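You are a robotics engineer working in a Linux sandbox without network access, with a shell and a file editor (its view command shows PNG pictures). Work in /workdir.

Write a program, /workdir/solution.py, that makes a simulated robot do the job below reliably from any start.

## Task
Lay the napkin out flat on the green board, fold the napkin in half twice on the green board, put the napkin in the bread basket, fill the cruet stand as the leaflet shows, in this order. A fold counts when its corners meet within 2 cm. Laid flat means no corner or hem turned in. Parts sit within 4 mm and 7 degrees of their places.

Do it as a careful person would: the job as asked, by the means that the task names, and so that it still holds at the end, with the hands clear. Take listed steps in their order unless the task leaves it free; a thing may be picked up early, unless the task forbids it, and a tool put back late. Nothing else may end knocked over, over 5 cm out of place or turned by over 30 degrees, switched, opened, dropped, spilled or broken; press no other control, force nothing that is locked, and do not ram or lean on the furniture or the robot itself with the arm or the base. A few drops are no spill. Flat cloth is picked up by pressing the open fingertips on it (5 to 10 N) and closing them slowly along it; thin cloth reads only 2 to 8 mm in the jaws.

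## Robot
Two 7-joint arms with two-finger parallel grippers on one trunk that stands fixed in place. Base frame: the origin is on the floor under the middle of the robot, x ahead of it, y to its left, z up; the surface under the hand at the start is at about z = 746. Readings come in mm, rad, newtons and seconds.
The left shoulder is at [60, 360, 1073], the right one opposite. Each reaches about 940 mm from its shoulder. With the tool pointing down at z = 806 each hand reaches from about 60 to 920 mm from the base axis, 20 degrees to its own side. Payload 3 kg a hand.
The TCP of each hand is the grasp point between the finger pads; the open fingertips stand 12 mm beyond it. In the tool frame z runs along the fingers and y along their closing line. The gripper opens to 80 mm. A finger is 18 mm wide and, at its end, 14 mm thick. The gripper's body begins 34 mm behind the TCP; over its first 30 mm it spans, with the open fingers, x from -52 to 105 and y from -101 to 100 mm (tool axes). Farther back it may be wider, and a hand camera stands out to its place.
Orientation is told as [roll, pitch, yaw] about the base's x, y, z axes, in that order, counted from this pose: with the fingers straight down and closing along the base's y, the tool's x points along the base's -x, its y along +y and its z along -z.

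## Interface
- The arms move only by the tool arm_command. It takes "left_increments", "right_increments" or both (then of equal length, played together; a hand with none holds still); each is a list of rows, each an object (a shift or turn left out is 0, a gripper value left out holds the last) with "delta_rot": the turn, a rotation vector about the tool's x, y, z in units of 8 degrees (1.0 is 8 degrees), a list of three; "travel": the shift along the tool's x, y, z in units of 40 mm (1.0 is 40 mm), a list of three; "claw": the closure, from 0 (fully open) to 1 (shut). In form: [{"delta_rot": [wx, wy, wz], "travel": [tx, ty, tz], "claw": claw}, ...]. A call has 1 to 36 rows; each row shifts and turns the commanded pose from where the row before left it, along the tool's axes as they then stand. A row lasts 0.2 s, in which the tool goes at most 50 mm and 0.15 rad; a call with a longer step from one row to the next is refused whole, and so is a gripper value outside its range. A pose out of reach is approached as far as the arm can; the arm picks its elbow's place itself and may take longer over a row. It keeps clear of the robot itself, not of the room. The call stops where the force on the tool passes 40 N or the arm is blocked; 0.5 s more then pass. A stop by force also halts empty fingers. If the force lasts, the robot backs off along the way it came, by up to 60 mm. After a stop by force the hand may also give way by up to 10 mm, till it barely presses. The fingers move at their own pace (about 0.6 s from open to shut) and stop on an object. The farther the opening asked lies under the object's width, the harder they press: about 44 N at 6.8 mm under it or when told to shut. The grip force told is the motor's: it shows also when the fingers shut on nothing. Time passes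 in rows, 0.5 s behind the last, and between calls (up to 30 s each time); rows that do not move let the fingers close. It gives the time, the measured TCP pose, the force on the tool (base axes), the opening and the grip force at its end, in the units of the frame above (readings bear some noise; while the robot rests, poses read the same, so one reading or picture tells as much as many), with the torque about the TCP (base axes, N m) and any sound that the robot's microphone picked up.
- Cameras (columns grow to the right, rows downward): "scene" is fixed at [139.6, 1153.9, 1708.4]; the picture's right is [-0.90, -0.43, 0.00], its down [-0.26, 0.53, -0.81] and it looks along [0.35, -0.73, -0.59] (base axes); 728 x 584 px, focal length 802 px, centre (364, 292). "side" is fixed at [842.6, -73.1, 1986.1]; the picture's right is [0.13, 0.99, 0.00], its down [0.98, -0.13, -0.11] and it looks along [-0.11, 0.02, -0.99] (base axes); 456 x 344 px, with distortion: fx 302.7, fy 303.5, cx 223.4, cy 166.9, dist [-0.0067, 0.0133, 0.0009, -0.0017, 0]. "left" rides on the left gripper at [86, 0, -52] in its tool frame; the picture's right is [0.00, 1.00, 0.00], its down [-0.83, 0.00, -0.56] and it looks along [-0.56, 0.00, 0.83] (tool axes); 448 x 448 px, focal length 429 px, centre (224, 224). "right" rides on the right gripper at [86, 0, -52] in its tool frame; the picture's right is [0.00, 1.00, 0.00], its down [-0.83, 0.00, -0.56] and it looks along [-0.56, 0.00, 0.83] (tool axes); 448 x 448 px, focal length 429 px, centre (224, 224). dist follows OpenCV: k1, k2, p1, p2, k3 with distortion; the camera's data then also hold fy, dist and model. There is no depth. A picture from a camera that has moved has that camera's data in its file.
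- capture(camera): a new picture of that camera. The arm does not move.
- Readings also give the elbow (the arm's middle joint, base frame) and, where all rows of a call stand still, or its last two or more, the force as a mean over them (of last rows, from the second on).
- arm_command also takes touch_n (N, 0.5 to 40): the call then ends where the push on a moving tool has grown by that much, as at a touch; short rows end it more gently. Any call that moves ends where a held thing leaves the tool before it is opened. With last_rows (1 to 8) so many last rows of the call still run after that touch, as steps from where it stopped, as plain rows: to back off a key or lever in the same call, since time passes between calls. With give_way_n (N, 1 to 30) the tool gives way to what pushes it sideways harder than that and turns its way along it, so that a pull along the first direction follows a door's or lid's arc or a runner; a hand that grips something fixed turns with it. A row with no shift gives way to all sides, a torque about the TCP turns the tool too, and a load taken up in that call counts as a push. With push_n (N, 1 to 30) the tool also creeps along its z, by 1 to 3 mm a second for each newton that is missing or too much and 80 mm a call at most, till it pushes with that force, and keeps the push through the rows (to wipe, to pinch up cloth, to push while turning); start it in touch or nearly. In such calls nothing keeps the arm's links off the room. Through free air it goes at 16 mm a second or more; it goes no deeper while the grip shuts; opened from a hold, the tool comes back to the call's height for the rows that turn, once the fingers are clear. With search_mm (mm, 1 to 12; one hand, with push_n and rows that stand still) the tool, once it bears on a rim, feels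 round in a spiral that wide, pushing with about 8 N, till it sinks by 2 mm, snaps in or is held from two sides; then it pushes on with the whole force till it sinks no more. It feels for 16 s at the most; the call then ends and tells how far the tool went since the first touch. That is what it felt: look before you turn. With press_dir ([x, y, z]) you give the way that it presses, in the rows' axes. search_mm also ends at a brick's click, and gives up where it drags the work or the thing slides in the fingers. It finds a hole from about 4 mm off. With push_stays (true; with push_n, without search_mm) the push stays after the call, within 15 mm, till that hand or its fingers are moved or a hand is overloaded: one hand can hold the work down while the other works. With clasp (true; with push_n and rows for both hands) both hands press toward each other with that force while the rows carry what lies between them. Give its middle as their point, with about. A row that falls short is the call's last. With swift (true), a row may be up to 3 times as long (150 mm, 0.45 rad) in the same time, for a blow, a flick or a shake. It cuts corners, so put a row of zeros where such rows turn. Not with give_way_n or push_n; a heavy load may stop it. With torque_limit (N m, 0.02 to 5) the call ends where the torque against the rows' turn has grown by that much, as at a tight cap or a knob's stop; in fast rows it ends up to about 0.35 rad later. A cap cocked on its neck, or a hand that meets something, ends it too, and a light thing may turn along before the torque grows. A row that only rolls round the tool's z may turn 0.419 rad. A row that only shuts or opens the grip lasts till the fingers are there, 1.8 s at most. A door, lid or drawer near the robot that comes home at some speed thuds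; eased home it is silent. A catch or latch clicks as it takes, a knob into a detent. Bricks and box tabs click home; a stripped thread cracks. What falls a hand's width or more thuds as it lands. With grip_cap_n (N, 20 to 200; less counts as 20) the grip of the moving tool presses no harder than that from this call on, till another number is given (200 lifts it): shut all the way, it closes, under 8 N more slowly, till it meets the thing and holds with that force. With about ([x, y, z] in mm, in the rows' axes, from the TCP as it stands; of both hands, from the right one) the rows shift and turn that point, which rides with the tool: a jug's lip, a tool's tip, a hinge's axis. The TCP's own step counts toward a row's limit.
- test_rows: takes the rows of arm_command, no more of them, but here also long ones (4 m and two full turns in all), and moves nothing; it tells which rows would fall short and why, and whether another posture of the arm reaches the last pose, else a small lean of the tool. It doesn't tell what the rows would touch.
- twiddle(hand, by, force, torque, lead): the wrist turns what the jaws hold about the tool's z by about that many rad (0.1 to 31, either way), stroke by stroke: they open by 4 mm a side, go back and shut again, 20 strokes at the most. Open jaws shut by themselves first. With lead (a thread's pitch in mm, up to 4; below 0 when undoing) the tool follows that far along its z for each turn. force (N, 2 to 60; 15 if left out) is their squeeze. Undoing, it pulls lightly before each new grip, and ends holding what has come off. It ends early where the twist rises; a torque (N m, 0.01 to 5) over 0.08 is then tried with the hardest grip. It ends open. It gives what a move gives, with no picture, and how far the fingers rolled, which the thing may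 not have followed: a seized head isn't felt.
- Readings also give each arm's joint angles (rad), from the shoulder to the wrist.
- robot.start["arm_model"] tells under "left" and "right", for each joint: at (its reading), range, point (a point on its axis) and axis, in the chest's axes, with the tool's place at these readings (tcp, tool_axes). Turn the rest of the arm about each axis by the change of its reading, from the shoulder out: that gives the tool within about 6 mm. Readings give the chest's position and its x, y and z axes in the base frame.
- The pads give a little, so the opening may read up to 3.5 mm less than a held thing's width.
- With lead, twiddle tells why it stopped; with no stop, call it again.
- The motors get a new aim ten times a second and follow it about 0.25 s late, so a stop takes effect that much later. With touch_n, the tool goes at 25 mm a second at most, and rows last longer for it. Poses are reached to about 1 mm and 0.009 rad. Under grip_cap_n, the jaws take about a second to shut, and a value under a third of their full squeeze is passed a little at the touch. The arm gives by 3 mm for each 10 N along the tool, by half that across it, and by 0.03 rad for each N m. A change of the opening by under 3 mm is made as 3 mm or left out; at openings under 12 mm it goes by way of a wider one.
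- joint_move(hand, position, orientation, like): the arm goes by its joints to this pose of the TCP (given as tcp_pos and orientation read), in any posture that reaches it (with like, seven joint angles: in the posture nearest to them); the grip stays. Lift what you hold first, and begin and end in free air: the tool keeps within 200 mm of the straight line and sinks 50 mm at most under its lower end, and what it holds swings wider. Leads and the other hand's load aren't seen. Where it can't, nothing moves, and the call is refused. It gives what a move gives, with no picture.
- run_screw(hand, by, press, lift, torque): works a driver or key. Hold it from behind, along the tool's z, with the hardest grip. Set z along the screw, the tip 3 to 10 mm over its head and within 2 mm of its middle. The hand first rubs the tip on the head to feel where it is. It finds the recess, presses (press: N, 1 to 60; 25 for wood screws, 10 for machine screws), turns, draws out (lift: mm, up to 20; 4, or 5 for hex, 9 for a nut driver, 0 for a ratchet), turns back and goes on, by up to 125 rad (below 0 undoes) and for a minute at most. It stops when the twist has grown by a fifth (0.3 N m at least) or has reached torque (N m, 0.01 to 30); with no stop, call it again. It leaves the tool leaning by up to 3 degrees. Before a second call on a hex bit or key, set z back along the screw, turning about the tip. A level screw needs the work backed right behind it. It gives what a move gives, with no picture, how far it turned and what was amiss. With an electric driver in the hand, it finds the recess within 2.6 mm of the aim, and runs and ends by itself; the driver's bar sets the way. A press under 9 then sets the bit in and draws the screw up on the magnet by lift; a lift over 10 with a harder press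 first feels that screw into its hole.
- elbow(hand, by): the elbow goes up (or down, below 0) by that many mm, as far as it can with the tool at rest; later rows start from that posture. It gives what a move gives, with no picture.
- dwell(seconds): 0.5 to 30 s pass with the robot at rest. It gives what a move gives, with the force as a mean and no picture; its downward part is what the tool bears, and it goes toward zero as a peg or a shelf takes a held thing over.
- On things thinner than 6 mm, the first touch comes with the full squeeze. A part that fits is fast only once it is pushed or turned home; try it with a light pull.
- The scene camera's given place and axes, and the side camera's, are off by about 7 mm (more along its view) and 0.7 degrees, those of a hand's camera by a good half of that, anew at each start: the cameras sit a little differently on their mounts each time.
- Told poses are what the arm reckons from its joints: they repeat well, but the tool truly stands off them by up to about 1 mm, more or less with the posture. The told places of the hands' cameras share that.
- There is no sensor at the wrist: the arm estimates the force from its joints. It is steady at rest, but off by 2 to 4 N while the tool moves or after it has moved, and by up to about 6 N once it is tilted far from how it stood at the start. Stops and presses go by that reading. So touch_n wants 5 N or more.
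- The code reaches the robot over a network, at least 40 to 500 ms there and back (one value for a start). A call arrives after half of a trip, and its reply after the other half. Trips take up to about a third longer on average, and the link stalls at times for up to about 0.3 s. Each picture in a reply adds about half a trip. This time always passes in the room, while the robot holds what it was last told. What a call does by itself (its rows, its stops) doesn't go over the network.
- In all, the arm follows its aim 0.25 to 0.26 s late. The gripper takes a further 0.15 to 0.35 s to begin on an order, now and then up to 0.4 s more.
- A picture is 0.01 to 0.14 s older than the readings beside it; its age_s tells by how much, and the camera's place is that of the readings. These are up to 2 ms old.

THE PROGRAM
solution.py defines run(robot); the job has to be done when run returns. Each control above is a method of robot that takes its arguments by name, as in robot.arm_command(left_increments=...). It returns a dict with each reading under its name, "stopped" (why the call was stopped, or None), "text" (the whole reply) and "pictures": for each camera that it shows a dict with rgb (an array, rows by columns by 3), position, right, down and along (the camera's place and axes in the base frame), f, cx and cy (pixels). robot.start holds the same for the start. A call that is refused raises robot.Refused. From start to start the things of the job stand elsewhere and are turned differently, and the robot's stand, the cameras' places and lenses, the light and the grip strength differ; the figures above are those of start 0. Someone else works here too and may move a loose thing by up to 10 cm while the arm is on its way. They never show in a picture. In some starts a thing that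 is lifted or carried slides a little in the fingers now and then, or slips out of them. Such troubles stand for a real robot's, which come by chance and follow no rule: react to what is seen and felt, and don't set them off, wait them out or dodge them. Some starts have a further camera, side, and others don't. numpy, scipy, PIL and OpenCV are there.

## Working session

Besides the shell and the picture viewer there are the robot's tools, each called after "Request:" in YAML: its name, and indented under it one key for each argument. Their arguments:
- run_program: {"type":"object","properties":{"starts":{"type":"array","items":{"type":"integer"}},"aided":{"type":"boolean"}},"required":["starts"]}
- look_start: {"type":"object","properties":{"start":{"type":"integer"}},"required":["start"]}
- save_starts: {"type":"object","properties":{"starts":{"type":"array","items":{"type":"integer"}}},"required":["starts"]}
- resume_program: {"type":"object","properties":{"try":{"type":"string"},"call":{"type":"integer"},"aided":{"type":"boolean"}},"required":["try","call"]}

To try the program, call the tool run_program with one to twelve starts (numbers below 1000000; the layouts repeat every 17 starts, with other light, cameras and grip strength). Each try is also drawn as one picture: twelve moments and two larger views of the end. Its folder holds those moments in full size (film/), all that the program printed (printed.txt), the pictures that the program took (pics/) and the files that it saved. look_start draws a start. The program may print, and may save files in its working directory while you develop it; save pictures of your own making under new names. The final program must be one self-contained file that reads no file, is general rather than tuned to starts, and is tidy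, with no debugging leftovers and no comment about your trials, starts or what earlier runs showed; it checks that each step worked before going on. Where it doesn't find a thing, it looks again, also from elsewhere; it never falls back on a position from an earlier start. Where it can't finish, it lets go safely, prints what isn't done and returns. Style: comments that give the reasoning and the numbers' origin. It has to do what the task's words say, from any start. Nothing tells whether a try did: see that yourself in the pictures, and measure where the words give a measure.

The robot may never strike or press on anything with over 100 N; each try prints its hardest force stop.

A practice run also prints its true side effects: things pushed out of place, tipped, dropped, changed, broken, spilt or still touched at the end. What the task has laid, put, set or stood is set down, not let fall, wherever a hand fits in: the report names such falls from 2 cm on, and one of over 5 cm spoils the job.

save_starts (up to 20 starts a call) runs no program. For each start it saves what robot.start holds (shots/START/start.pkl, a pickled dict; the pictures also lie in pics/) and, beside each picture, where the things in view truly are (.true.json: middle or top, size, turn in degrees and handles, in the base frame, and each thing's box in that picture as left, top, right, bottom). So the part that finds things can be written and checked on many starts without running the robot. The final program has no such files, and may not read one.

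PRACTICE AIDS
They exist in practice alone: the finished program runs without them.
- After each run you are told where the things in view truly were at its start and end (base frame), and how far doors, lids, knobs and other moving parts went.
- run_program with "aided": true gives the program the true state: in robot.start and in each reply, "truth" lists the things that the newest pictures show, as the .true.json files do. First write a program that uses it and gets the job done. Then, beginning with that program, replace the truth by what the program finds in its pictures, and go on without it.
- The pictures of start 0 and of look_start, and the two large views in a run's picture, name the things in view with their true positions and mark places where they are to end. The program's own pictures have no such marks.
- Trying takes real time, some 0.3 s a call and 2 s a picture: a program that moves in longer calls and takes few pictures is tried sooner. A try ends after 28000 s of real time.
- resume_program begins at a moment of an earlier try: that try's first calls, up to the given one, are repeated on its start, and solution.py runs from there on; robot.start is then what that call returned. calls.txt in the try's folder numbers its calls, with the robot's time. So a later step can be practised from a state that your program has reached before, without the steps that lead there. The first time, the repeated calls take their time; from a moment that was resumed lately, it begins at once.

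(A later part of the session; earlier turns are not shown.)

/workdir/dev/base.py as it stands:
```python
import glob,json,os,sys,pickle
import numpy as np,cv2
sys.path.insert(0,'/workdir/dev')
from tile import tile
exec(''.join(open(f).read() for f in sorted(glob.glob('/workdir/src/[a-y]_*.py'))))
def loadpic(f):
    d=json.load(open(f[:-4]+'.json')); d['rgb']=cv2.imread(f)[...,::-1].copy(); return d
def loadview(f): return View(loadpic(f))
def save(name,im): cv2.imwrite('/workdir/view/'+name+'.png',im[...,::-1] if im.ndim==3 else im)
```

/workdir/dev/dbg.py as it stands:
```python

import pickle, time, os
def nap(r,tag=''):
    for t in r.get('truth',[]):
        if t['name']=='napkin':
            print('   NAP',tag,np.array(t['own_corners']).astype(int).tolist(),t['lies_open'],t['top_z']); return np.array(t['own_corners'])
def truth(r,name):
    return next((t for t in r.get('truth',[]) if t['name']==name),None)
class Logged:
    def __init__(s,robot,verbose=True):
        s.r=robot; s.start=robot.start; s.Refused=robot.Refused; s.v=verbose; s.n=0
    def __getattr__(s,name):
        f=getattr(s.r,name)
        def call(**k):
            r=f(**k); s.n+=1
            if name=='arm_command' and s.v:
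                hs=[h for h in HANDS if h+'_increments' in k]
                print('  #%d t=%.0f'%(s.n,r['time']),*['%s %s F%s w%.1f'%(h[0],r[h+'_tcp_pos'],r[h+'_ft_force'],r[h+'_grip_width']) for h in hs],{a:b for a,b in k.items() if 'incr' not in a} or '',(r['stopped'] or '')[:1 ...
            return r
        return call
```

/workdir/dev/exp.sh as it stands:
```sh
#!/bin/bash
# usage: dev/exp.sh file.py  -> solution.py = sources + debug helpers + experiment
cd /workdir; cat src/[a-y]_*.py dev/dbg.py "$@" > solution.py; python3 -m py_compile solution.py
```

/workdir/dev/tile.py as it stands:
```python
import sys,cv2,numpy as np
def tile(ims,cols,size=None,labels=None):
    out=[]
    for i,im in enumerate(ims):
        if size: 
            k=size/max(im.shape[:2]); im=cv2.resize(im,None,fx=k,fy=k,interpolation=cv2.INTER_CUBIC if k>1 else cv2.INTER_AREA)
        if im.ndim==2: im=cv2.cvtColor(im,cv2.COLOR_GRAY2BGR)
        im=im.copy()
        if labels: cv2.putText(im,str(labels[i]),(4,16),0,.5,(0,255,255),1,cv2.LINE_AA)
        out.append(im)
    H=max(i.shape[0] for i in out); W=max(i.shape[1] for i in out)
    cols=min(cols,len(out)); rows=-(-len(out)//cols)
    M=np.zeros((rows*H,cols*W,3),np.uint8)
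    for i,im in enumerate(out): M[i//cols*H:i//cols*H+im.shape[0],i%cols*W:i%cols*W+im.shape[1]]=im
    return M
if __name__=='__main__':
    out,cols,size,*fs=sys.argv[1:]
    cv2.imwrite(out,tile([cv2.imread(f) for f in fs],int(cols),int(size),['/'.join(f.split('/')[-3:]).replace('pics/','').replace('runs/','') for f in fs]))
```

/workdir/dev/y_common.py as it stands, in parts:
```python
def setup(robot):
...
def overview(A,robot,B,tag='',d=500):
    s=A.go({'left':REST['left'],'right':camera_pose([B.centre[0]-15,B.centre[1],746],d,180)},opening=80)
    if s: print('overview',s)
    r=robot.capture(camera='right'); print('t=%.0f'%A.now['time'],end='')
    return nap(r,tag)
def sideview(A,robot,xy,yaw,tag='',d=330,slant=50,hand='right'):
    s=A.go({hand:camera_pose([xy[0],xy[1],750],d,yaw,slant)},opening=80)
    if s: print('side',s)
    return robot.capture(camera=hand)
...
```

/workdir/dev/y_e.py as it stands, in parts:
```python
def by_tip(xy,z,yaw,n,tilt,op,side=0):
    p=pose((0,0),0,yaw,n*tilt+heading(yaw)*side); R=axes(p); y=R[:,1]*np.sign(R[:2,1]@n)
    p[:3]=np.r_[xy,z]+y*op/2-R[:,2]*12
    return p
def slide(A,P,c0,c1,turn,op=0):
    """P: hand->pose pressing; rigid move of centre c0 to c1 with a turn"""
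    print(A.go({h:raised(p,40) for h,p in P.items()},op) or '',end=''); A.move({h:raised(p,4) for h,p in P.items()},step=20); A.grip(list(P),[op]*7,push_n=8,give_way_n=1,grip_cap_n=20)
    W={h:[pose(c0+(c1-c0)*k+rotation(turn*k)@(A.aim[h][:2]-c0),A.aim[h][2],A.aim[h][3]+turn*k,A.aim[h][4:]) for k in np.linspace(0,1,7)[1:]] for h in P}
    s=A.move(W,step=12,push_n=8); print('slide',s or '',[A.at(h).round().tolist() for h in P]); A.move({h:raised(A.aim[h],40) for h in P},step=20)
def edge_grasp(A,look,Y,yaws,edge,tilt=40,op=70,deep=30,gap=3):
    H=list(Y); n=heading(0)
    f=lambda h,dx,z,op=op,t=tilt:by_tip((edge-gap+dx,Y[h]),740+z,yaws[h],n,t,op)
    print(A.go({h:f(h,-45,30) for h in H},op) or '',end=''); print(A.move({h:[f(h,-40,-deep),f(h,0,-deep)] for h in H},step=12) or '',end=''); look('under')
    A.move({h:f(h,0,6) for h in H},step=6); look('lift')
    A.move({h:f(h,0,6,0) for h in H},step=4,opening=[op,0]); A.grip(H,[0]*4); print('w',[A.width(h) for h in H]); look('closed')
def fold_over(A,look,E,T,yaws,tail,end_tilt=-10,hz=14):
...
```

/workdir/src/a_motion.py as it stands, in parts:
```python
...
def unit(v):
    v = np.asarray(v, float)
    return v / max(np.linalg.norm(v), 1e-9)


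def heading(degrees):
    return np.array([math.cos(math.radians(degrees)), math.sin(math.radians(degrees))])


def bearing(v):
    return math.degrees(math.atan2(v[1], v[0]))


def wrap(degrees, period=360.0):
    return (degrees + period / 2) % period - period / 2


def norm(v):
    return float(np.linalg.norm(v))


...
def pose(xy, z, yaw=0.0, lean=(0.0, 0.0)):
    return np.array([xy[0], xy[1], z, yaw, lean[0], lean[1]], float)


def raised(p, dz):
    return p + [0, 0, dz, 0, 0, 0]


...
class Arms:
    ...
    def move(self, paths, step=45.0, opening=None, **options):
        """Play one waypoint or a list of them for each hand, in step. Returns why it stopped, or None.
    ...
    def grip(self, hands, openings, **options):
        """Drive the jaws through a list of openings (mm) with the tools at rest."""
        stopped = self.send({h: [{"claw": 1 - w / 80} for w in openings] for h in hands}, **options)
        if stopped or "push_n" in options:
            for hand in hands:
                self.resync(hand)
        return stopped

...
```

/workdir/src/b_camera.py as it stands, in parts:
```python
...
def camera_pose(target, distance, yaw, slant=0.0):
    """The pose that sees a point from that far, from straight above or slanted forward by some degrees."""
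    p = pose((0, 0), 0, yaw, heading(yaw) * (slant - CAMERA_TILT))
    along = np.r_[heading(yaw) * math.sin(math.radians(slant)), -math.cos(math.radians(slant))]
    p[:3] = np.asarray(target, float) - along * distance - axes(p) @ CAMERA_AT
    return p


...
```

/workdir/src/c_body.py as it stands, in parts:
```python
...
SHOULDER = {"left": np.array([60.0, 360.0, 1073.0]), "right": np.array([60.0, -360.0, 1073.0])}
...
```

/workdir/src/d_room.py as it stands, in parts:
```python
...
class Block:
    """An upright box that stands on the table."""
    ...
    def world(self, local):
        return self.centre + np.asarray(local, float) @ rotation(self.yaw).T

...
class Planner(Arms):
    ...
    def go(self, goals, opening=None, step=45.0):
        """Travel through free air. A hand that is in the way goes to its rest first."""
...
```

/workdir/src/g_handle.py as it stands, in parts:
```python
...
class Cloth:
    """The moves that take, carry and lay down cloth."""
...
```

View /workdir/view/a.png

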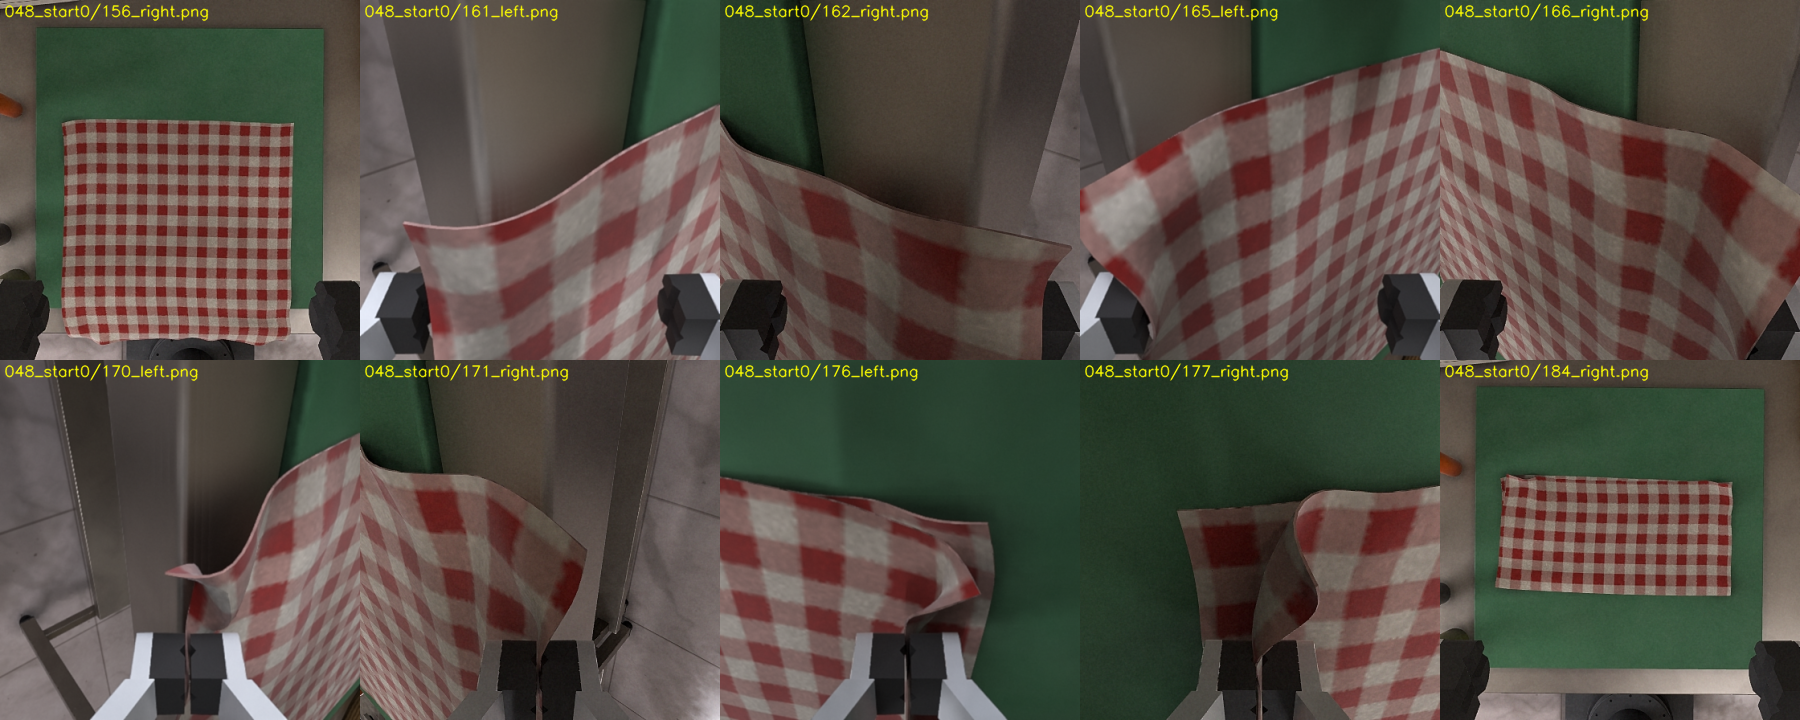

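```bash
cd /workdir; cat dev/y19.py; tail -3 runs/048_start0/calls.txt; python3 - <<'EOF'
import json
print(json.dumps(json.load(open('/workdir/shots/0/pics/'+sorted(__import__('os').listdir('/workdir/shots/0/pics'))[0])))[:600])
EOF
ls shots/0/pics shots/1/pics
```

```text
def by_tip(xy,z,yaw,n,tilt,op):
    """pose with the outer fingertip's inner edge at xy,z; tilt>0: fingers point inward"""
    p=pose((0,0),0,yaw,n*tilt); R=axes(p); y=R[:,1]*np.sign(R[:2,1]@n)
    p[:3]=np.r_[xy,z]+y*op/2-R[:,2]*12
    return p
def drag(A,h,xy,yaw,shift,op=70):
    p=pose(xy,746+15,yaw); A.go({h:raised(p,40)},op); A.move({h:raised(p,3)},step=20); A.grip([h],[op]*5,push_n=8,grip_cap_n=20)
    A.move({h:A.aim[h]+np.r_[shift,0,0,0,0]},step=8,push_n=8); A.move({h:raised(A.aim[h],40)},step=20)
def run(robot):
    robot=Logged(robot,0); A,B=setup(robot); C=Cloth(A,B)
    S=lambda tag:nap(robot.capture(camera='scene'),tag)
    A.obstacles=A.obstacles[1:]+[Block(B.world((0,628)),0,(600,400),885)]
    K=S('start')[:,:2]; A.go({'right':REST['right']}); h='right'
    drag(A,h,(580,-110),90,(0,-30)); K=S('dragged')[:,:2]
    e=np.array([570,K[2][1]+2]); n=heading(90); over=-170-e[1]; print('over',over)
    op=60; f=lambda d,z,op=op,tilt=8:by_tip(e+n*d,746+z,0,n,tilt,op)
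    A.go({h:f(-10,40)},op); A.move({h:f(-10,-2)},step=20); A.grip([h],[op]*5,push_n=5,grip_cap_n=20)
    z0=A.at(h)[2]-f(0,-6)[2]; print('z0',z0,A.force(h))
    A.move({h:[f(-6,z0-5.5),f(over-9,z0-5.5)]},step=3); S('pushed'); robot.capture(camera=h)
    A.move({h:[f(over-1,z0+1.5),f(over+8,z0+10)]},step=2); S('lift'); robot.capture(camera=h)
    A.move({h:[f(over+20,z0+17),f(over+32,z0+18)]},step=4); S('more'); robot.capture(camera=h)
    d=over+32
    for w in (40,20,0): A.move({h:f(d,z0+18,w)},step=4,opening=w)
    A.grip([h],[0]*4); print(A.width(h)); S('closed'); robot.capture(camera=h)
    far=(K[0][1]+K[3][1])/2-e[1]; print('far',far)
    g=lambda d,z,t=0:f(far-d,z,0,t)
    A.move({h:[g(265,70),g(235,115),g(200,138)]},step=20); S('top'); robot.capture(camera=h)
    A.move({h:[g(165,130),g(120,112),g(86,80,8),g(56,42,15)]},step=20); S('near'); robot.capture(camera=h)
    A.move({h:[g(32,16,15),g(24,8,15)]},step=10); S('down'); robot.capture(camera=h)
    A.move({h:f(far-24,8,24,10)},step=4,opening=24); A.grip([h],[24]*3); S('open'); robot.capture(camera=h)
    A.move({h:f(far+5,7,24,10)},step=5); S('stroked'); robot.capture(camera=h)
    A.move({h:raised(A.aim[h],50)},step=20)
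    overview(A,robot,B); sideview(A,robot,K[3]+(60,-50),-90,d=240,slant=55,hand='left') if 0 else sideview(A,robot,K[3]+(40,-60),0,d=240,slant=55)
143 249.0 s capture
144 253.3 s arm_command
145 253.6 s capture
{"position": [517.7, 310.2, 1117.3], "right": [-0.0006, 1.0, 0.0], "down": [0.8264, 0.0004, 0.5632], "along": [0.5632, 0.0004, -0.8264], "f": 428.9, "cx": 224.0, "cy": 224.0, "age_s": 0.028}
shots/0/pics:
000_left.json
000_left.png
000_left.true.json
000_right.json
000_right.png
000_right.true.json
000_scene.json
000_scene.png
000_scene.true.json
000_side.json
000_side.png
000_side.true.json

shots/1/pics:
000_left.json
000_left.png
000_left.true.json
000_right.json
000_right.png
000_right.true.json
000_scene.json
000_scene.png
000_scene.true.json
000_side.json
000_side.png
000_side.true.json
```

```bash
cd /workdir; cat > dev/y23.py <<'EOF'
def run(robot):
    robot=Logged(robot,0); A,B=setup(robot); C=Cloth(A,B)
    S=lambda tag:nap(robot.capture(camera='scene'),tag)
    def look(tag): S(tag); [robot.capture(camera='right') for _ in (0,) if tag in ('under','lift','closed','down')]
    A.obstacles=A.obstacles[1:]+[Block(B.world((0,628)),0,(600,400),885)]
    K=S('start')[:,:2]; edge=400.; over=20; h='right'
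    a=K[3]; b=K[2]; ax=unit(a-b); L=norm(a-b); c=(a+b)/2+heading(bearing(ax)+90)*82
    turn=90+90-bearing(ax)   # end a comes to the near side
    slide(A,{h:pose(c,760,bearing(ax)-90)},c,np.array([edge-over+L/2,B.centre[1]-40]),turn,op=80)
    K=S('dragged')[:,:2]; overview(A,robot,B)
    t=(K[2]+(0,82)); e=np.array([edge-over,K[3][1]+82])
    edge_grasp(A,look,{h:e[1]},{h:90},edge); fold_over(A,look,{h:e},{h:t},{h:90},{h:over-4})
    overview(A,robot,B); sideview(A,robot,t+(-30,-50),0+20,d=240,slant=55)
EOF
dev/exp.sh dev/y_common.py dev/y_e.py dev/y23.py
```

```text
(no output)
```

Request:
resume_program:
  try: "048_start0"
  call: 145
  aided: true

```text
start 0: the program ran to its end; ended at 313 s after 35 calls; force stops 0; side effects: none; picture: runs/049_start0/film.png
truly, at the start (base frame, mm): napkin middle [586.0, -309.0, 758.0], its own corners [[638.0, -295.0, 740.0], [674.0, -344.0, 762.0], [602.0, -392.0, 778.0], [512.0, -215.0, 741.0]], 29% lying open; green board top [645.0, 40.0, 746.0], turned 90.0 degrees; bread basket top [860.0, -352.0, 745.0], turned -89.0 degrees; cruet stand middle [739.0, 482.0, 796.0], turned -112.0 degrees; oil cruet middle [476.0, 279.0, 810.0], turned -132.0 degrees; chilli oil bottle middle [731.0, 284.0, 789.0], turned -150.0 degrees; vinegar cruet middle [606.0, 373.0, 810.0], turned -104.0 degrees; salt shaker middle [603.0, 552.0, 773.0], turned 129.0 degrees; toothpick holder middle [612.0, 479.0, 771.0], turned -154.0 degrees; pepper shaker middle [548.0, 302.0, 773.0], turned 99.0 degrees; cruet stand leaflet middle [965.0, 375.0, 873.0], turned -84.0 degrees
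truly, at the end (base frame, mm): napkin middle [543.0, 5.0, 746.0], its own corners [[390.0, 94.0, 752.0], [709.0, 67.0, 762.0], [716.0, 73.0, 747.0], [382.0, 89.0, 750.0]], 50% lying open; green board top [645.0, 40.0, 746.0], turned 90.0 degrees; bread basket top [860.0, -352.0, 745.0], turned -89.0 degrees; cruet stand middle [739.0, 482.0, 796.0], turned -112.0 degrees; oil cruet middle [476.0, 279.0, 810.0], turned -132.0 degrees; chilli oil bottle middle [731.0, 284.0, 789.0], turned -150.0 degrees; vinegar cruet middle [606.0, 373.0, 810.0], turned -104.0 degrees; salt shaker middle [603.0, 552.0, 773.0], turned 129.0 degrees; toothpick holder middle [612.0, 479.0, 771.0], turned -154.0 degrees; pepper shaker middle [548.0, 302.0, 773.0], turned 99.0 degrees
   NAP start [[720, 200, 759], [708, -117, 762], [713, -124, 747], [714, 209, 757]] 0.51 763.0
slide  [[545.0, 1.0, 760.0, 90.0, 0.0, -0.0]]
   NAP dragged [[390, 94, 752], [709, 67, 762], [716, 73, 747], [382, 89, 750]] 0.5 762.0
t=274   NAP  [[390, 94, 752], [709, 67, 762], [716, 73, 747], [382, 89, 750]] 0.5 762.0
   NAP under [[390, 94, 752], [709, 67, 762], [716, 73, 747], [382, 89, 750]] 0.5 762.0
   NAP lift [[390, 94, 752], [709, 67, 762], [716, 73, 747], [382, 89, 750]] 0.5 762.0
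w [0.0]
   NAP closed [[390, 94, 752], [709, 67, 762], [716, 73, 747], [382, 89, 750]] 0.5 762.0
the right hand fell short by 31 mm   NAP near [[390, 94, 752], [709, 67, 762], [716, 73, 747], [382, 89, 750]] 0.5 762.0
   NAP down [[390, 94, 752], [709, 67, 762], [716, 73, 747], [382, 89, 750]] 0.5 762.0
   NAP open [[390, 94, 752], [709, 67, 762], [716, 73, 747], [382, 89, 750]] 0.5 762.0
   NAP free [[390, 94, 752], [709, 67, 762], [716, 73, 747], [382, 89, 750]] 0.5 762.0
t=306   NAP  [[390, 94, 752], [709, 67, 762], [716, 73, 747], [382, 89, 750]] 0.5 762.0
```

```bash
cd /workdir; P=runs/049_start0/pics; python3 dev/tile.py view/a.png 4 400 $(ls $P/*_right.png | tail -7)
```

```text
(no output)
```

View /workdir/view/a.png

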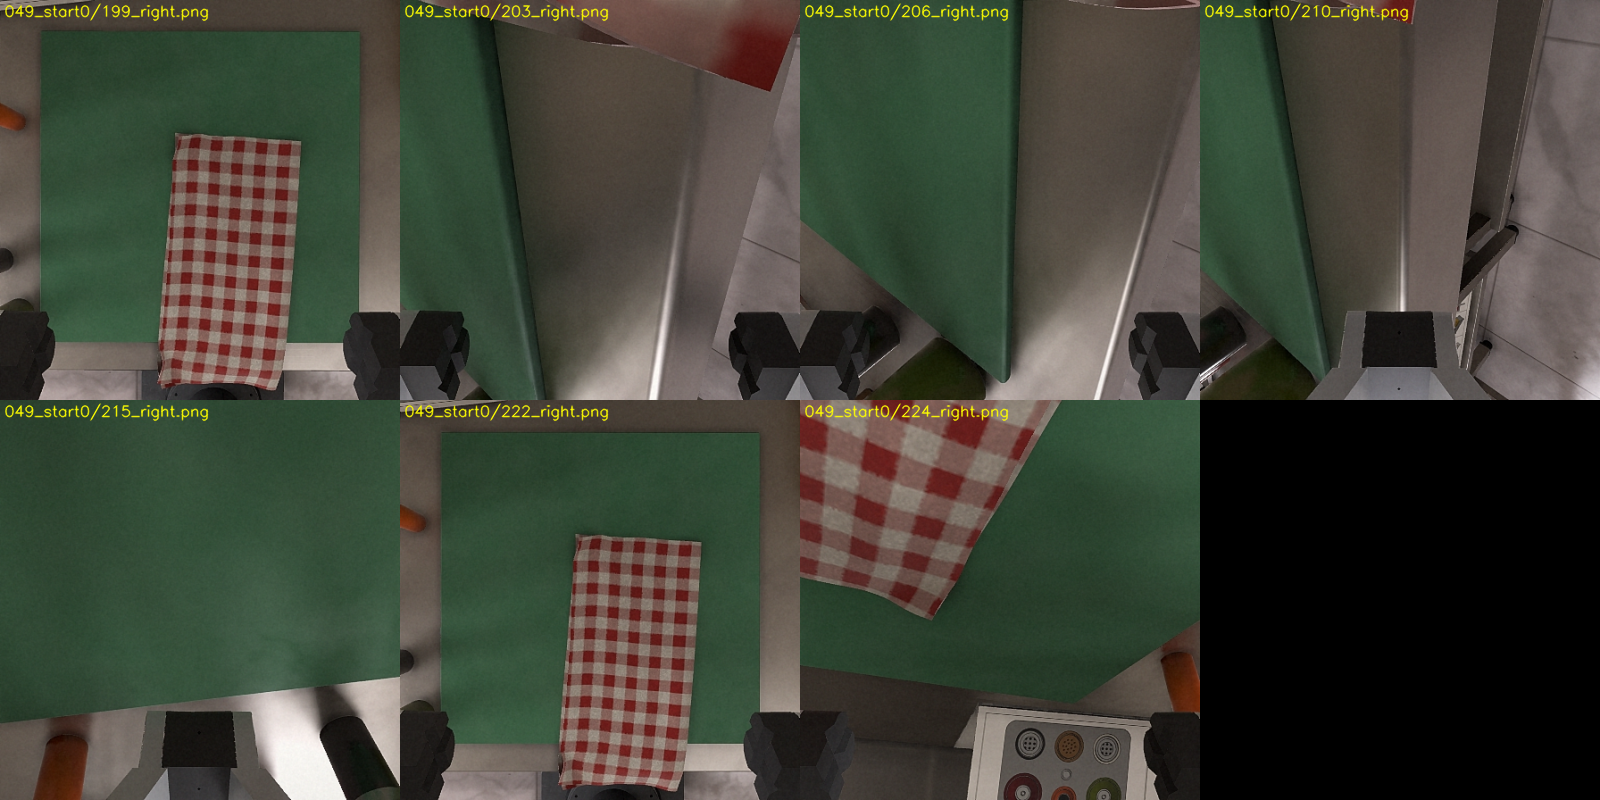

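```bash
cd /workdir; grep -n capture runs/049_start0/calls.txt | sed -n '/^14[0-9]\|^15[0-9]\|^16[0-2]/p' | tail -9
sed -i 's/def edge_grasp(A,look,Y,yaws,edge,tilt=40,op=70,deep=30,gap=3):/def edge_grasp(A,look,Y,yaws,edge,tilt=40,op=70,deep=30,gap=3,b=0):/; s/H=list(Y); n=heading(0)/H=list(Y); n=heading(b)/; s/740+z,yaws\[h\],n,t,op)/740+z,yaws[h]+b,n,t,op)/' dev/y_e.py
cat > dev/y23.py <<'EOF'
def run(robot):
    robot=Logged(robot,0); A,B=setup(robot); C=Cloth(A,B)
    S=lambda tag:nap(robot.capture(camera='scene'),tag)
    def look(tag): S(tag); [robot.capture(camera='right') for _ in (0,) if tag in ('under','lift','closed','down')]
    A.obstacles=A.obstacles[1:]+[Block(B.world((0,628)),0,(600,400),885)]
    K=S('start')[:,:2]; edge=400.; over=20; h='right'
    b=bearing(K[2]-K[3]); side=heading(b-90)*82
    t=K[2]+side; e=K[3]+side-heading(b)*1
    edge_grasp(A,look,{h:e[1]},{h:90},edge,b=b); fold_over(A,look,{h:e},{h:t},{h:90},{h:edge-4-e[0]})
    overview(A,robot,B); sideview(A,robot,t+(-30,50),0+20,d=240,slant=55)
EOF
dev/exp.sh dev/y_common.py dev/y_e.py dev/y23.py
```

```text
145:145 253.6 s capture
146:146 254.0 s capture
147:147 254.4 s capture
153:153 270.4 s capture
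155:155 274.7 s capture
158:158 280.8 s capture
159:159 281.2 s capture
161:161 283.6 s capture
162:162 283.9 s capture
```

Request:
resume_program:
  try: "049_start0"
  call: 156
  aided: true

```text
start 0: the program ran to its end; ended at 315 s after 27 calls; force stops 0; side effects: none; picture: runs/050_start0/film.png
truly, at the start (base frame, mm): napkin middle [586.0, -309.0, 758.0], its own corners [[638.0, -295.0, 740.0], [674.0, -344.0, 762.0], [602.0, -392.0, 778.0], [512.0, -215.0, 741.0]], 29% lying open; green board top [645.0, 40.0, 746.0], turned 90.0 degrees; bread basket top [860.0, -352.0, 745.0], turned -89.0 degrees; cruet stand middle [739.0, 482.0, 796.0], turned -112.0 degrees; oil cruet middle [476.0, 279.0, 810.0], turned -132.0 degrees; chilli oil bottle middle [731.0, 284.0, 789.0], turned -150.0 degrees; vinegar cruet middle [606.0, 373.0, 810.0], turned -104.0 degrees; salt shaker middle [603.0, 552.0, 773.0], turned 129.0 degrees; toothpick holder middle [612.0, 479.0, 771.0], turned -154.0 degrees; pepper shaker middle [548.0, 302.0, 773.0], turned 99.0 degrees; cruet stand leaflet middle [965.0, 375.0, 873.0], turned -84.0 degrees
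truly, at the end (base frame, mm): napkin middle [636.0, -2.0, 749.0], its own corners [[714.0, 80.0, 756.0], [715.0, 72.0, 749.0], [717.0, 74.0, 747.0], [650.0, -9.0, 757.0]], 27% lying open; green board top [645.0, 40.0, 746.0], turned 90.0 degrees; bread basket top [860.0, -352.0, 745.0], turned -89.0 degrees; cruet stand middle [739.0, 482.0, 796.0], turned -112.0 degrees; oil cruet middle [476.0, 279.0, 810.0], turned -132.0 degrees; chilli oil bottle middle [731.0, 284.0, 789.0], turned -150.0 degrees; vinegar cruet middle [606.0, 373.0, 810.0], turned -104.0 degrees; salt shaker middle [603.0, 552.0, 773.0], turned 129.0 degrees; toothpick holder middle [612.0, 479.0, 771.0], turned -154.0 degrees; pepper shaker middle [548.0, 302.0, 773.0], turned 99.0 degrees
   NAP start [[390, 94, 752], [709, 67, 762], [716, 73, 747], [382, 89, 750]] 0.5 762.0
   NAP under [[390, 94, 752], [709, 67, 762], [716, 73, 747], [382, 88, 751]] 0.5 762.0
   NAP lift [[389, 94, 748], [709, 67, 762], [716, 73, 747], [382, 90, 748]] 0.5 765.0
w [2.2]
   NAP closed [[390, 95, 748], [709, 67, 762], [716, 73, 747], [383, 90, 749]] 0.5 762.0
   NAP near [[702, 66, 788], [709, 67, 762], [716, 73, 747], [643, -15, 774]] 0.26 826.0
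   NAP down [[715, 77, 752], [715, 71, 751], [717, 74, 747], [651, -8, 759]] 0.26 777.0
   NAP open [[714, 80, 756], [715, 72, 749], [717, 74, 747], [650, -9, 757]] 0.27 770.0
   NAP free [[714, 80, 756], [715, 72, 749], [717, 74, 747], [650, -9, 757]] 0.27 770.0
t=309   NAP  [[714, 80, 756], [715, 72, 749], [717, 74, 747], [650, -9, 757]] 0.27 770.0
```

```bash
cd /workdir; P=runs/050_start0/pics; python3 dev/tile.py view/a.png 3 448 $(ls $P/*_right.png | tail -6)
```

```text
(no output)
```

View /workdir/view/a.png

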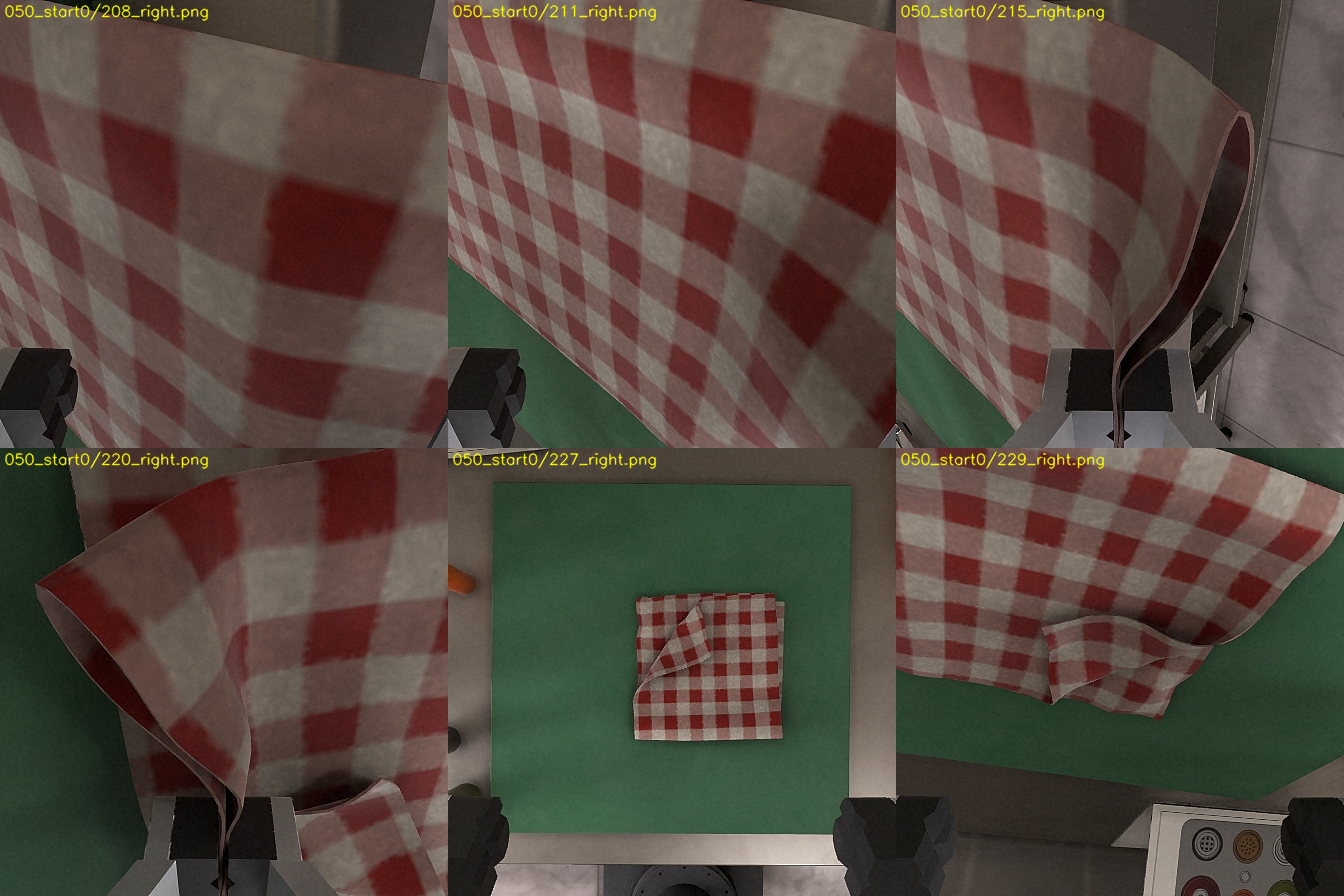

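```bash
cd /workdir; sed -i 's/heading(b-90)\*82/heading(b-90)*42/' dev/y23.py; dev/exp.sh dev/y_common.py dev/y_e.py dev/y23.py
```

```text
(no output)
```

Request:
resume_program:
  try: "049_start0"
  call: 156
  aided: true

```text
start 0: the program ran to its end; ended at 315 s after 27 calls; force stops 0; side effects: none; picture: runs/051_start0/film.png
truly, at the start (base frame, mm): napkin middle [586.0, -309.0, 758.0], its own corners [[638.0, -295.0, 740.0], [674.0, -344.0, 762.0], [602.0, -392.0, 778.0], [512.0, -215.0, 741.0]], 29% lying open; green board top [645.0, 40.0, 746.0], turned 90.0 degrees; bread basket top [860.0, -352.0, 745.0], turned -89.0 degrees; cruet stand middle [739.0, 482.0, 796.0], turned -112.0 degrees; oil cruet middle [476.0, 279.0, 810.0], turned -132.0 degrees; chilli oil bottle middle [731.0, 284.0, 789.0], turned -150.0 degrees; vinegar cruet middle [606.0, 373.0, 810.0], turned -104.0 degrees; salt shaker middle [603.0, 552.0, 773.0], turned 129.0 degrees; toothpick holder middle [612.0, 479.0, 771.0], turned -154.0 degrees; pepper shaker middle [548.0, 302.0, 773.0], turned 99.0 degrees; cruet stand leaflet middle [965.0, 375.0, 873.0], turned -84.0 degrees
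truly, at the end (base frame, mm): napkin middle [635.0, 2.0, 749.0], its own corners [[719.0, 80.0, 752.0], [714.0, 70.0, 748.0], [715.0, 71.0, 747.0], [716.0, 75.0, 752.0]], 26% lying open; green board top [645.0, 40.0, 746.0], turned 90.0 degrees; bread basket top [860.0, -352.0, 745.0], turned -89.0 degrees; cruet stand middle [739.0, 482.0, 796.0], turned -112.0 degrees; oil cruet middle [476.0, 279.0, 810.0], turned -132.0 degrees; chilli oil bottle middle [731.0, 284.0, 789.0], turned -150.0 degrees; vinegar cruet middle [606.0, 373.0, 810.0], turned -104.0 degrees; salt shaker middle [603.0, 552.0, 773.0], turned 129.0 degrees; toothpick holder middle [612.0, 479.0, 771.0], turned -154.0 degrees; pepper shaker middle [548.0, 302.0, 773.0], turned 99.0 degrees
   NAP start [[390, 94, 752], [709, 67, 762], [716, 73, 747], [382, 89, 750]] 0.5 762.0
   NAP under [[390, 94, 752], [709, 67, 762], [716, 73, 747], [382, 89, 750]] 0.5 762.0
   NAP lift [[390, 94, 755], [709, 67, 762], [716, 73, 747], [385, 90, 757]] 0.5 763.0
w [2.2]
   NAP closed [[391, 96, 748], [709, 67, 762], [716, 73, 747], [385, 91, 747]] 0.5 762.0
   NAP near [[689, 78, 813], [709, 67, 762], [716, 73, 747], [665, 75, 823]] 0.25 824.0
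   NAP down [[716, 76, 763], [712, 68, 753], [715, 71, 747], [687, 60, 776]] 0.25 776.0
   NAP open [[719, 80, 752], [714, 70, 748], [715, 71, 747], [716, 75, 752]] 0.26 763.0
   NAP free [[719, 80, 752], [714, 70, 748], [715, 71, 747], [716, 75, 752]] 0.26 763.0
t=309   NAP  [[719, 80, 752], [714, 70, 748], [715, 71, 747], [716, 75, 752]] 0.26 763.0
```

```bash
cd /workdir; P=runs/051_start0/pics; python3 dev/tile.py view/a.png 4 400 $(ls $P/*_right.png | tail -4)
```

```text
(no output)
```

View /workdir/view/a.png

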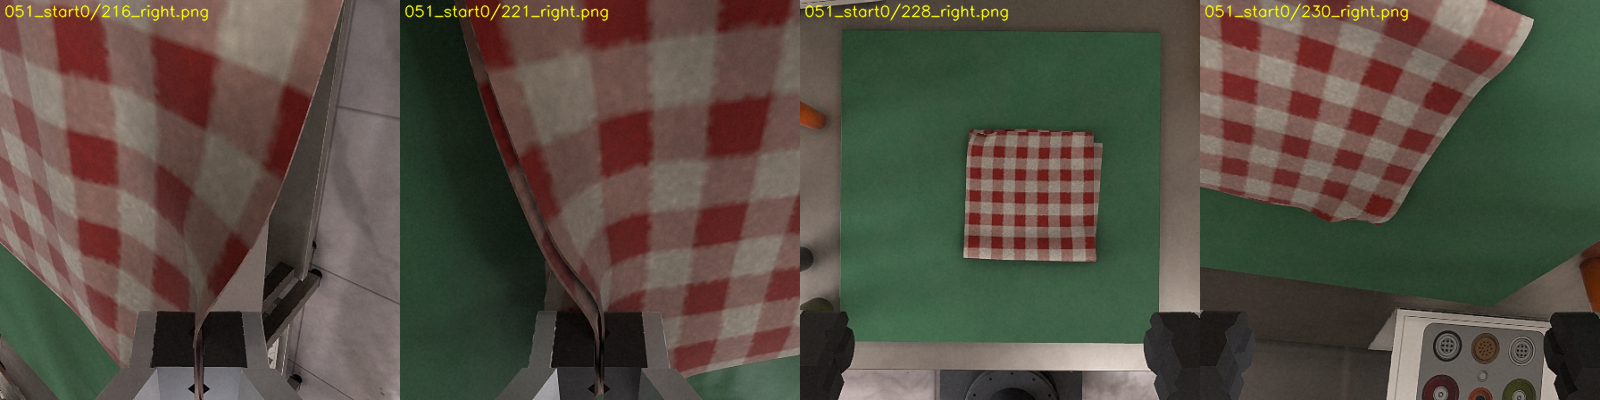

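```bash
cd /workdir; tail -1 runs/051_start0/calls.txt; cat > dev/y24.py <<'EOF'
def run(robot):
    robot=Logged(robot,0); A,B=setup(robot); C=Cloth(A,B)
    def S(tag): return nap(robot.capture(camera='scene'),tag)
    def look(tag): S(tag); [robot.capture(camera='right') for _ in (0,) if tag in ('lift','closed','down')]
    basket=A.obstacles[2]; A.obstacles=A.obstacles[1:]+[Block(B.world((0,628)),0,(600,400),885)]
    r=robot.capture(camera='scene'); K=nap(r)[:,:2]; c=np.array([631.,-3.]); edge=400.; over=30; h='right'
    tip=K.mean(0); D=norm(tip-c); turn=180-bearing(tip-c); y=B.centre[1]-60
    slide(A,{h:pose(c,760,180-turn)},c,np.array([edge-over+D,y]),turn,op=80)
    K=S('dragged')[:,:2]; overview(A,robot,B)
    edge_grasp(A,look,{h:K[:,1].mean()},{h:90},edge)
    L=2*D-over+4; f=lambda x,z,t:by_tip((x,y),z,90,heading(0),t,0)
    print(A.move({h:[f(edge+5,790,35),f(edge+50,880,25),f(edge+110,746+L+55,15)]},step=20)); S('hang')
    b=min((basket.yaw+45+90*k for k in range(4)),key=lambda a:abs(wrap(a-bearing(basket.centre-SHOULDER[h][:2])))); b=wrap(b); n=heading(b); print(b)
    g=lambda s,z,t,op=0:by_tip(basket.centre+n*s,745+z,90+b,n,t,op)
    print(A.move({h:g(D-35,L+55,35)},step=25)); S('over'); robot.capture(camera=h)
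    print(A.move({h:[g(D-35,L-5,35),g(D-60,L-30,35)]},step=15)); S('touch'); robot.capture(camera=h)
    print(A.move({h:[g(D-L*.55,L*.62,30),g(D-L*.85,L*.27,18)]},step=15)); S('half'); robot.capture(camera=h)
    print(A.move({h:[g(D-L+3,16,10)]},step=10)); look('down')
    A.move({h:g(D-L-10,16,8,34)},step=4,opening=[0,34]); A.grip([h],[34]*3); S('open')
    A.move({h:raised(A.aim[h],70)},step=15); S('free')
    A.go({h:camera_pose([*basket.centre,745],380,0,15)},80); robot.capture(camera=h)
EOF
dev/exp.sh dev/y_common.py dev/y_e.py dev/y24.py
```

```text
183 315.2 s capture
```

Request:
resume_program:
  try: "051_start0"
  call: 183
  aided: true

```text
start 0: the program ran to its end; ended at 375 s after 41 calls; force stops 0; side effects: none; picture: runs/052_start0/film.png
truly, at the start (base frame, mm): napkin middle [586.0, -309.0, 758.0], its own corners [[638.0, -295.0, 740.0], [674.0, -344.0, 762.0], [602.0, -392.0, 778.0], [512.0, -215.0, 741.0]], 29% lying open; green board top [645.0, 40.0, 746.0], turned 90.0 degrees; bread basket top [860.0, -352.0, 745.0], turned -89.0 degrees; cruet stand middle [739.0, 482.0, 796.0], turned -112.0 degrees; oil cruet middle [476.0, 279.0, 810.0], turned -132.0 degrees; chilli oil bottle middle [731.0, 284.0, 789.0], turned -150.0 degrees; vinegar cruet middle [606.0, 373.0, 810.0], turned -104.0 degrees; salt shaker middle [603.0, 552.0, 773.0], turned 129.0 degrees; toothpick holder middle [612.0, 479.0, 771.0], turned -154.0 degrees; pepper shaker middle [548.0, 302.0, 773.0], turned 99.0 degrees; cruet stand leaflet middle [965.0, 375.0, 873.0], turned -84.0 degrees
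truly, at the end (base frame, mm): napkin middle [849.0, -335.0, 748.0], its own corners [[761.0, -265.0, 747.0], [772.0, -269.0, 747.0], [770.0, -265.0, 746.0], [765.0, -271.0, 749.0]], 26% lying open; green board top [645.0, 40.0, 746.0], turned 90.0 degrees; bread basket top [860.0, -352.0, 745.0], turned -89.0 degrees; cruet stand middle [739.0, 482.0, 796.0], turned -112.0 degrees; oil cruet middle [476.0, 279.0, 810.0], turned -132.0 degrees; chilli oil bottle middle [731.0, 284.0, 789.0], turned -150.0 degrees; vinegar cruet middle [606.0, 373.0, 810.0], turned -104.0 degrees; salt shaker middle [603.0, 552.0, 773.0], turned 129.0 degrees; toothpick holder middle [612.0, 479.0, 771.0], turned -154.0 degrees; pepper shaker middle [548.0, 302.0, 773.0], turned 99.0 degrees; bread basket middle [860.0, -352.0, 760.0], turned -89.0 degrees
   NAP  [[719, 80, 752], [714, 70, 748], [715, 71, 747], [716, 75, 752]] 0.26 763.0
slide  [[484.0, -19.0, 761.0, 180.0, -0.0, 0.0]]
   NAP dragged [[364, -21, 733], [375, -17, 733], [373, -16, 731], [369, -19, 736]] 0.27 763.0
t=333   NAP  [[364, -21, 733], [375, -17, 733], [373, -16, 731], [369, -19, 736]] 0.27 763.0
   NAP under [[364, -21, 733], [375, -17, 733], [373, -16, 731], [369, -19, 736]] 0.27 763.0
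   NAP lift [[371, -23, 776], [378, -17, 768], [376, -17, 768], [375, -20, 774]] 0.27 776.0
w [3.3]
   NAP closed [[376, -22, 774], [384, -17, 764], [385, -16, 762], [378, -22, 776]] 0.25 776.0
None
   NAP hang [[502, -24, 1038], [505, -19, 1025], [505, -18, 1023], [505, -24, 1038]] 0.1 1038.0
-44.0
None
   NAP over [[904, -394, 1031], [911, -397, 1020], [913, -396, 1018], [904, -398, 1032]] 0.1 1032.0
None
   NAP touch [[885, -378, 946], [892, -380, 935], [894, -380, 933], [884, -381, 947]] 0.13 947.0
None
   NAP half [[810, -306, 832], [814, -306, 819], [816, -305, 817], [810, -310, 833]] 0.23 833.0
None
   NAP down [[793, -290, 795], [797, -289, 782], [798, -288, 780], [793, -294, 795]] 0.24 795.0
   NAP open [[780, -285, 790], [788, -283, 777], [790, -281, 778], [782, -287, 787]] 0.25 790.0
   NAP free [[761, -265, 747], [772, -269, 747], [770, -265, 746], [765, -271, 749]] 0.26 760.0
```

```bash
cd /workdir; P=runs/052_start0/pics; python3 dev/tile.py view/a.png 4 400 $(ls $P/*_right.png | tail -8)
```

```text
(no output)
```

View /workdir/view/a.png

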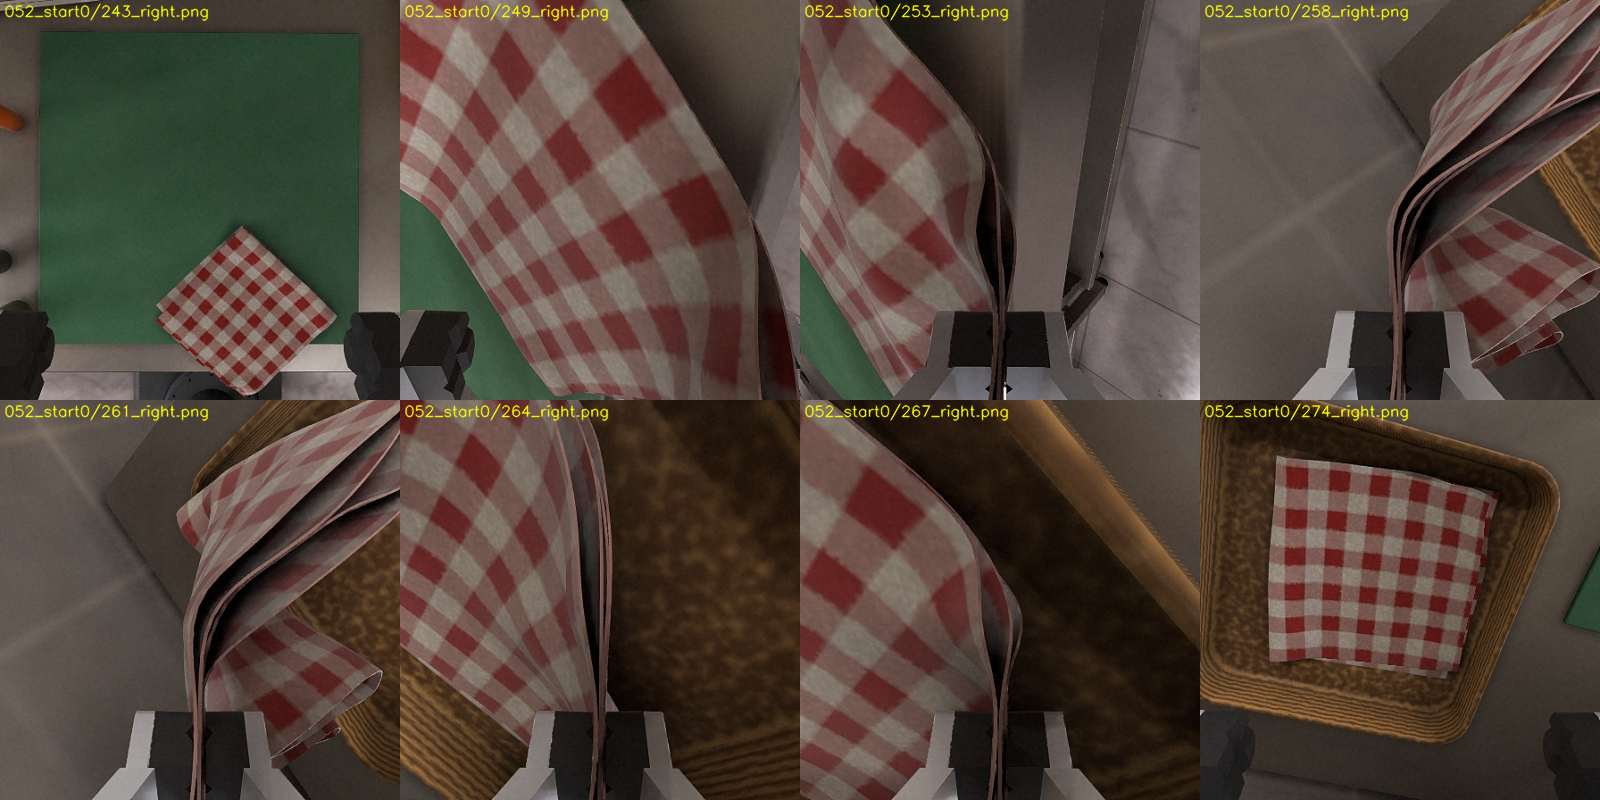

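```bash
cd /workdir; ls runs/002_start0/pics | grep png | tr '\n' ' '; P=runs/002_start0/pics; python3 dev/tile.py view/a.png 3 600 $P/006_left.png $P/009_left.png $P/013_left.png; python3 -c "
import json
for t in json.load(open('shots/0/pics/000_scene.true.json')): print(t)
" | cut -c1-420; cat dev/w2.py | head -30
```

```text
000_left.png 000_right.png 000_scene.png 000_side.png 002_right.png 003_left.png 006_left.png 007_right.png 009_left.png 010_right.png 013_left.png 014_scene.png time_s
things
from base import *
def rect(v,z,x0,x1,y0,y1,k=1.0):
    xs=np.arange(x1,x0,-1/k); ys=np.arange(y1,y0,-1/k)
    P=np.stack([*np.meshgrid(xs,ys,indexing='ij'),np.full((len(xs),len(ys)),z)],-1)
    p=v.project(P).astype(np.float32)
    return cv2.remap(v.rgb,p[...,0],p[...,1],cv2.INTER_CUBIC)
ims=[];L=[]
for s in range(17):
    T=json.load(open(f'/workdir/shots/{s}/pics/000_scene.true.json'))['things']; b=[t for t in T if t['name']=='green board'][0]['top']
    v=loadview(f'/workdir/shots/{s}/pics/000_scene.png')
    im=rect(v,740,b[0]-340,b[0]-100,b[1]-500,b[1]+400,.6)
    for u in (-205,-250): cv2.line(im,(0,int((-100-u)*.6)),(60,int((-100-u)*.6)),(255,255,0)); cv2.line(im,(480,int((-100-u)*.6)),(540,int((-100-u)*.6)),(255,255,0))
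    cv2.putText(im,str(s),(5,15),0,.5,(255,255,0)); ims.append(im[...,::-1])
ims.append(ims[0]*0)
cv2.imwrite('/workdir/view/a.png',np.vstack([np.hstack(ims[i:i+3]) for i in range(0,18,3)]))
v=loadview('/workdir/runs/045_start0/pics/156_right.png'); im=rect(v,740,360,460,-200,260).astype(float)
print([(460-i,int(im[i,380:440].mean())) for i in range(15,90,3)])
```

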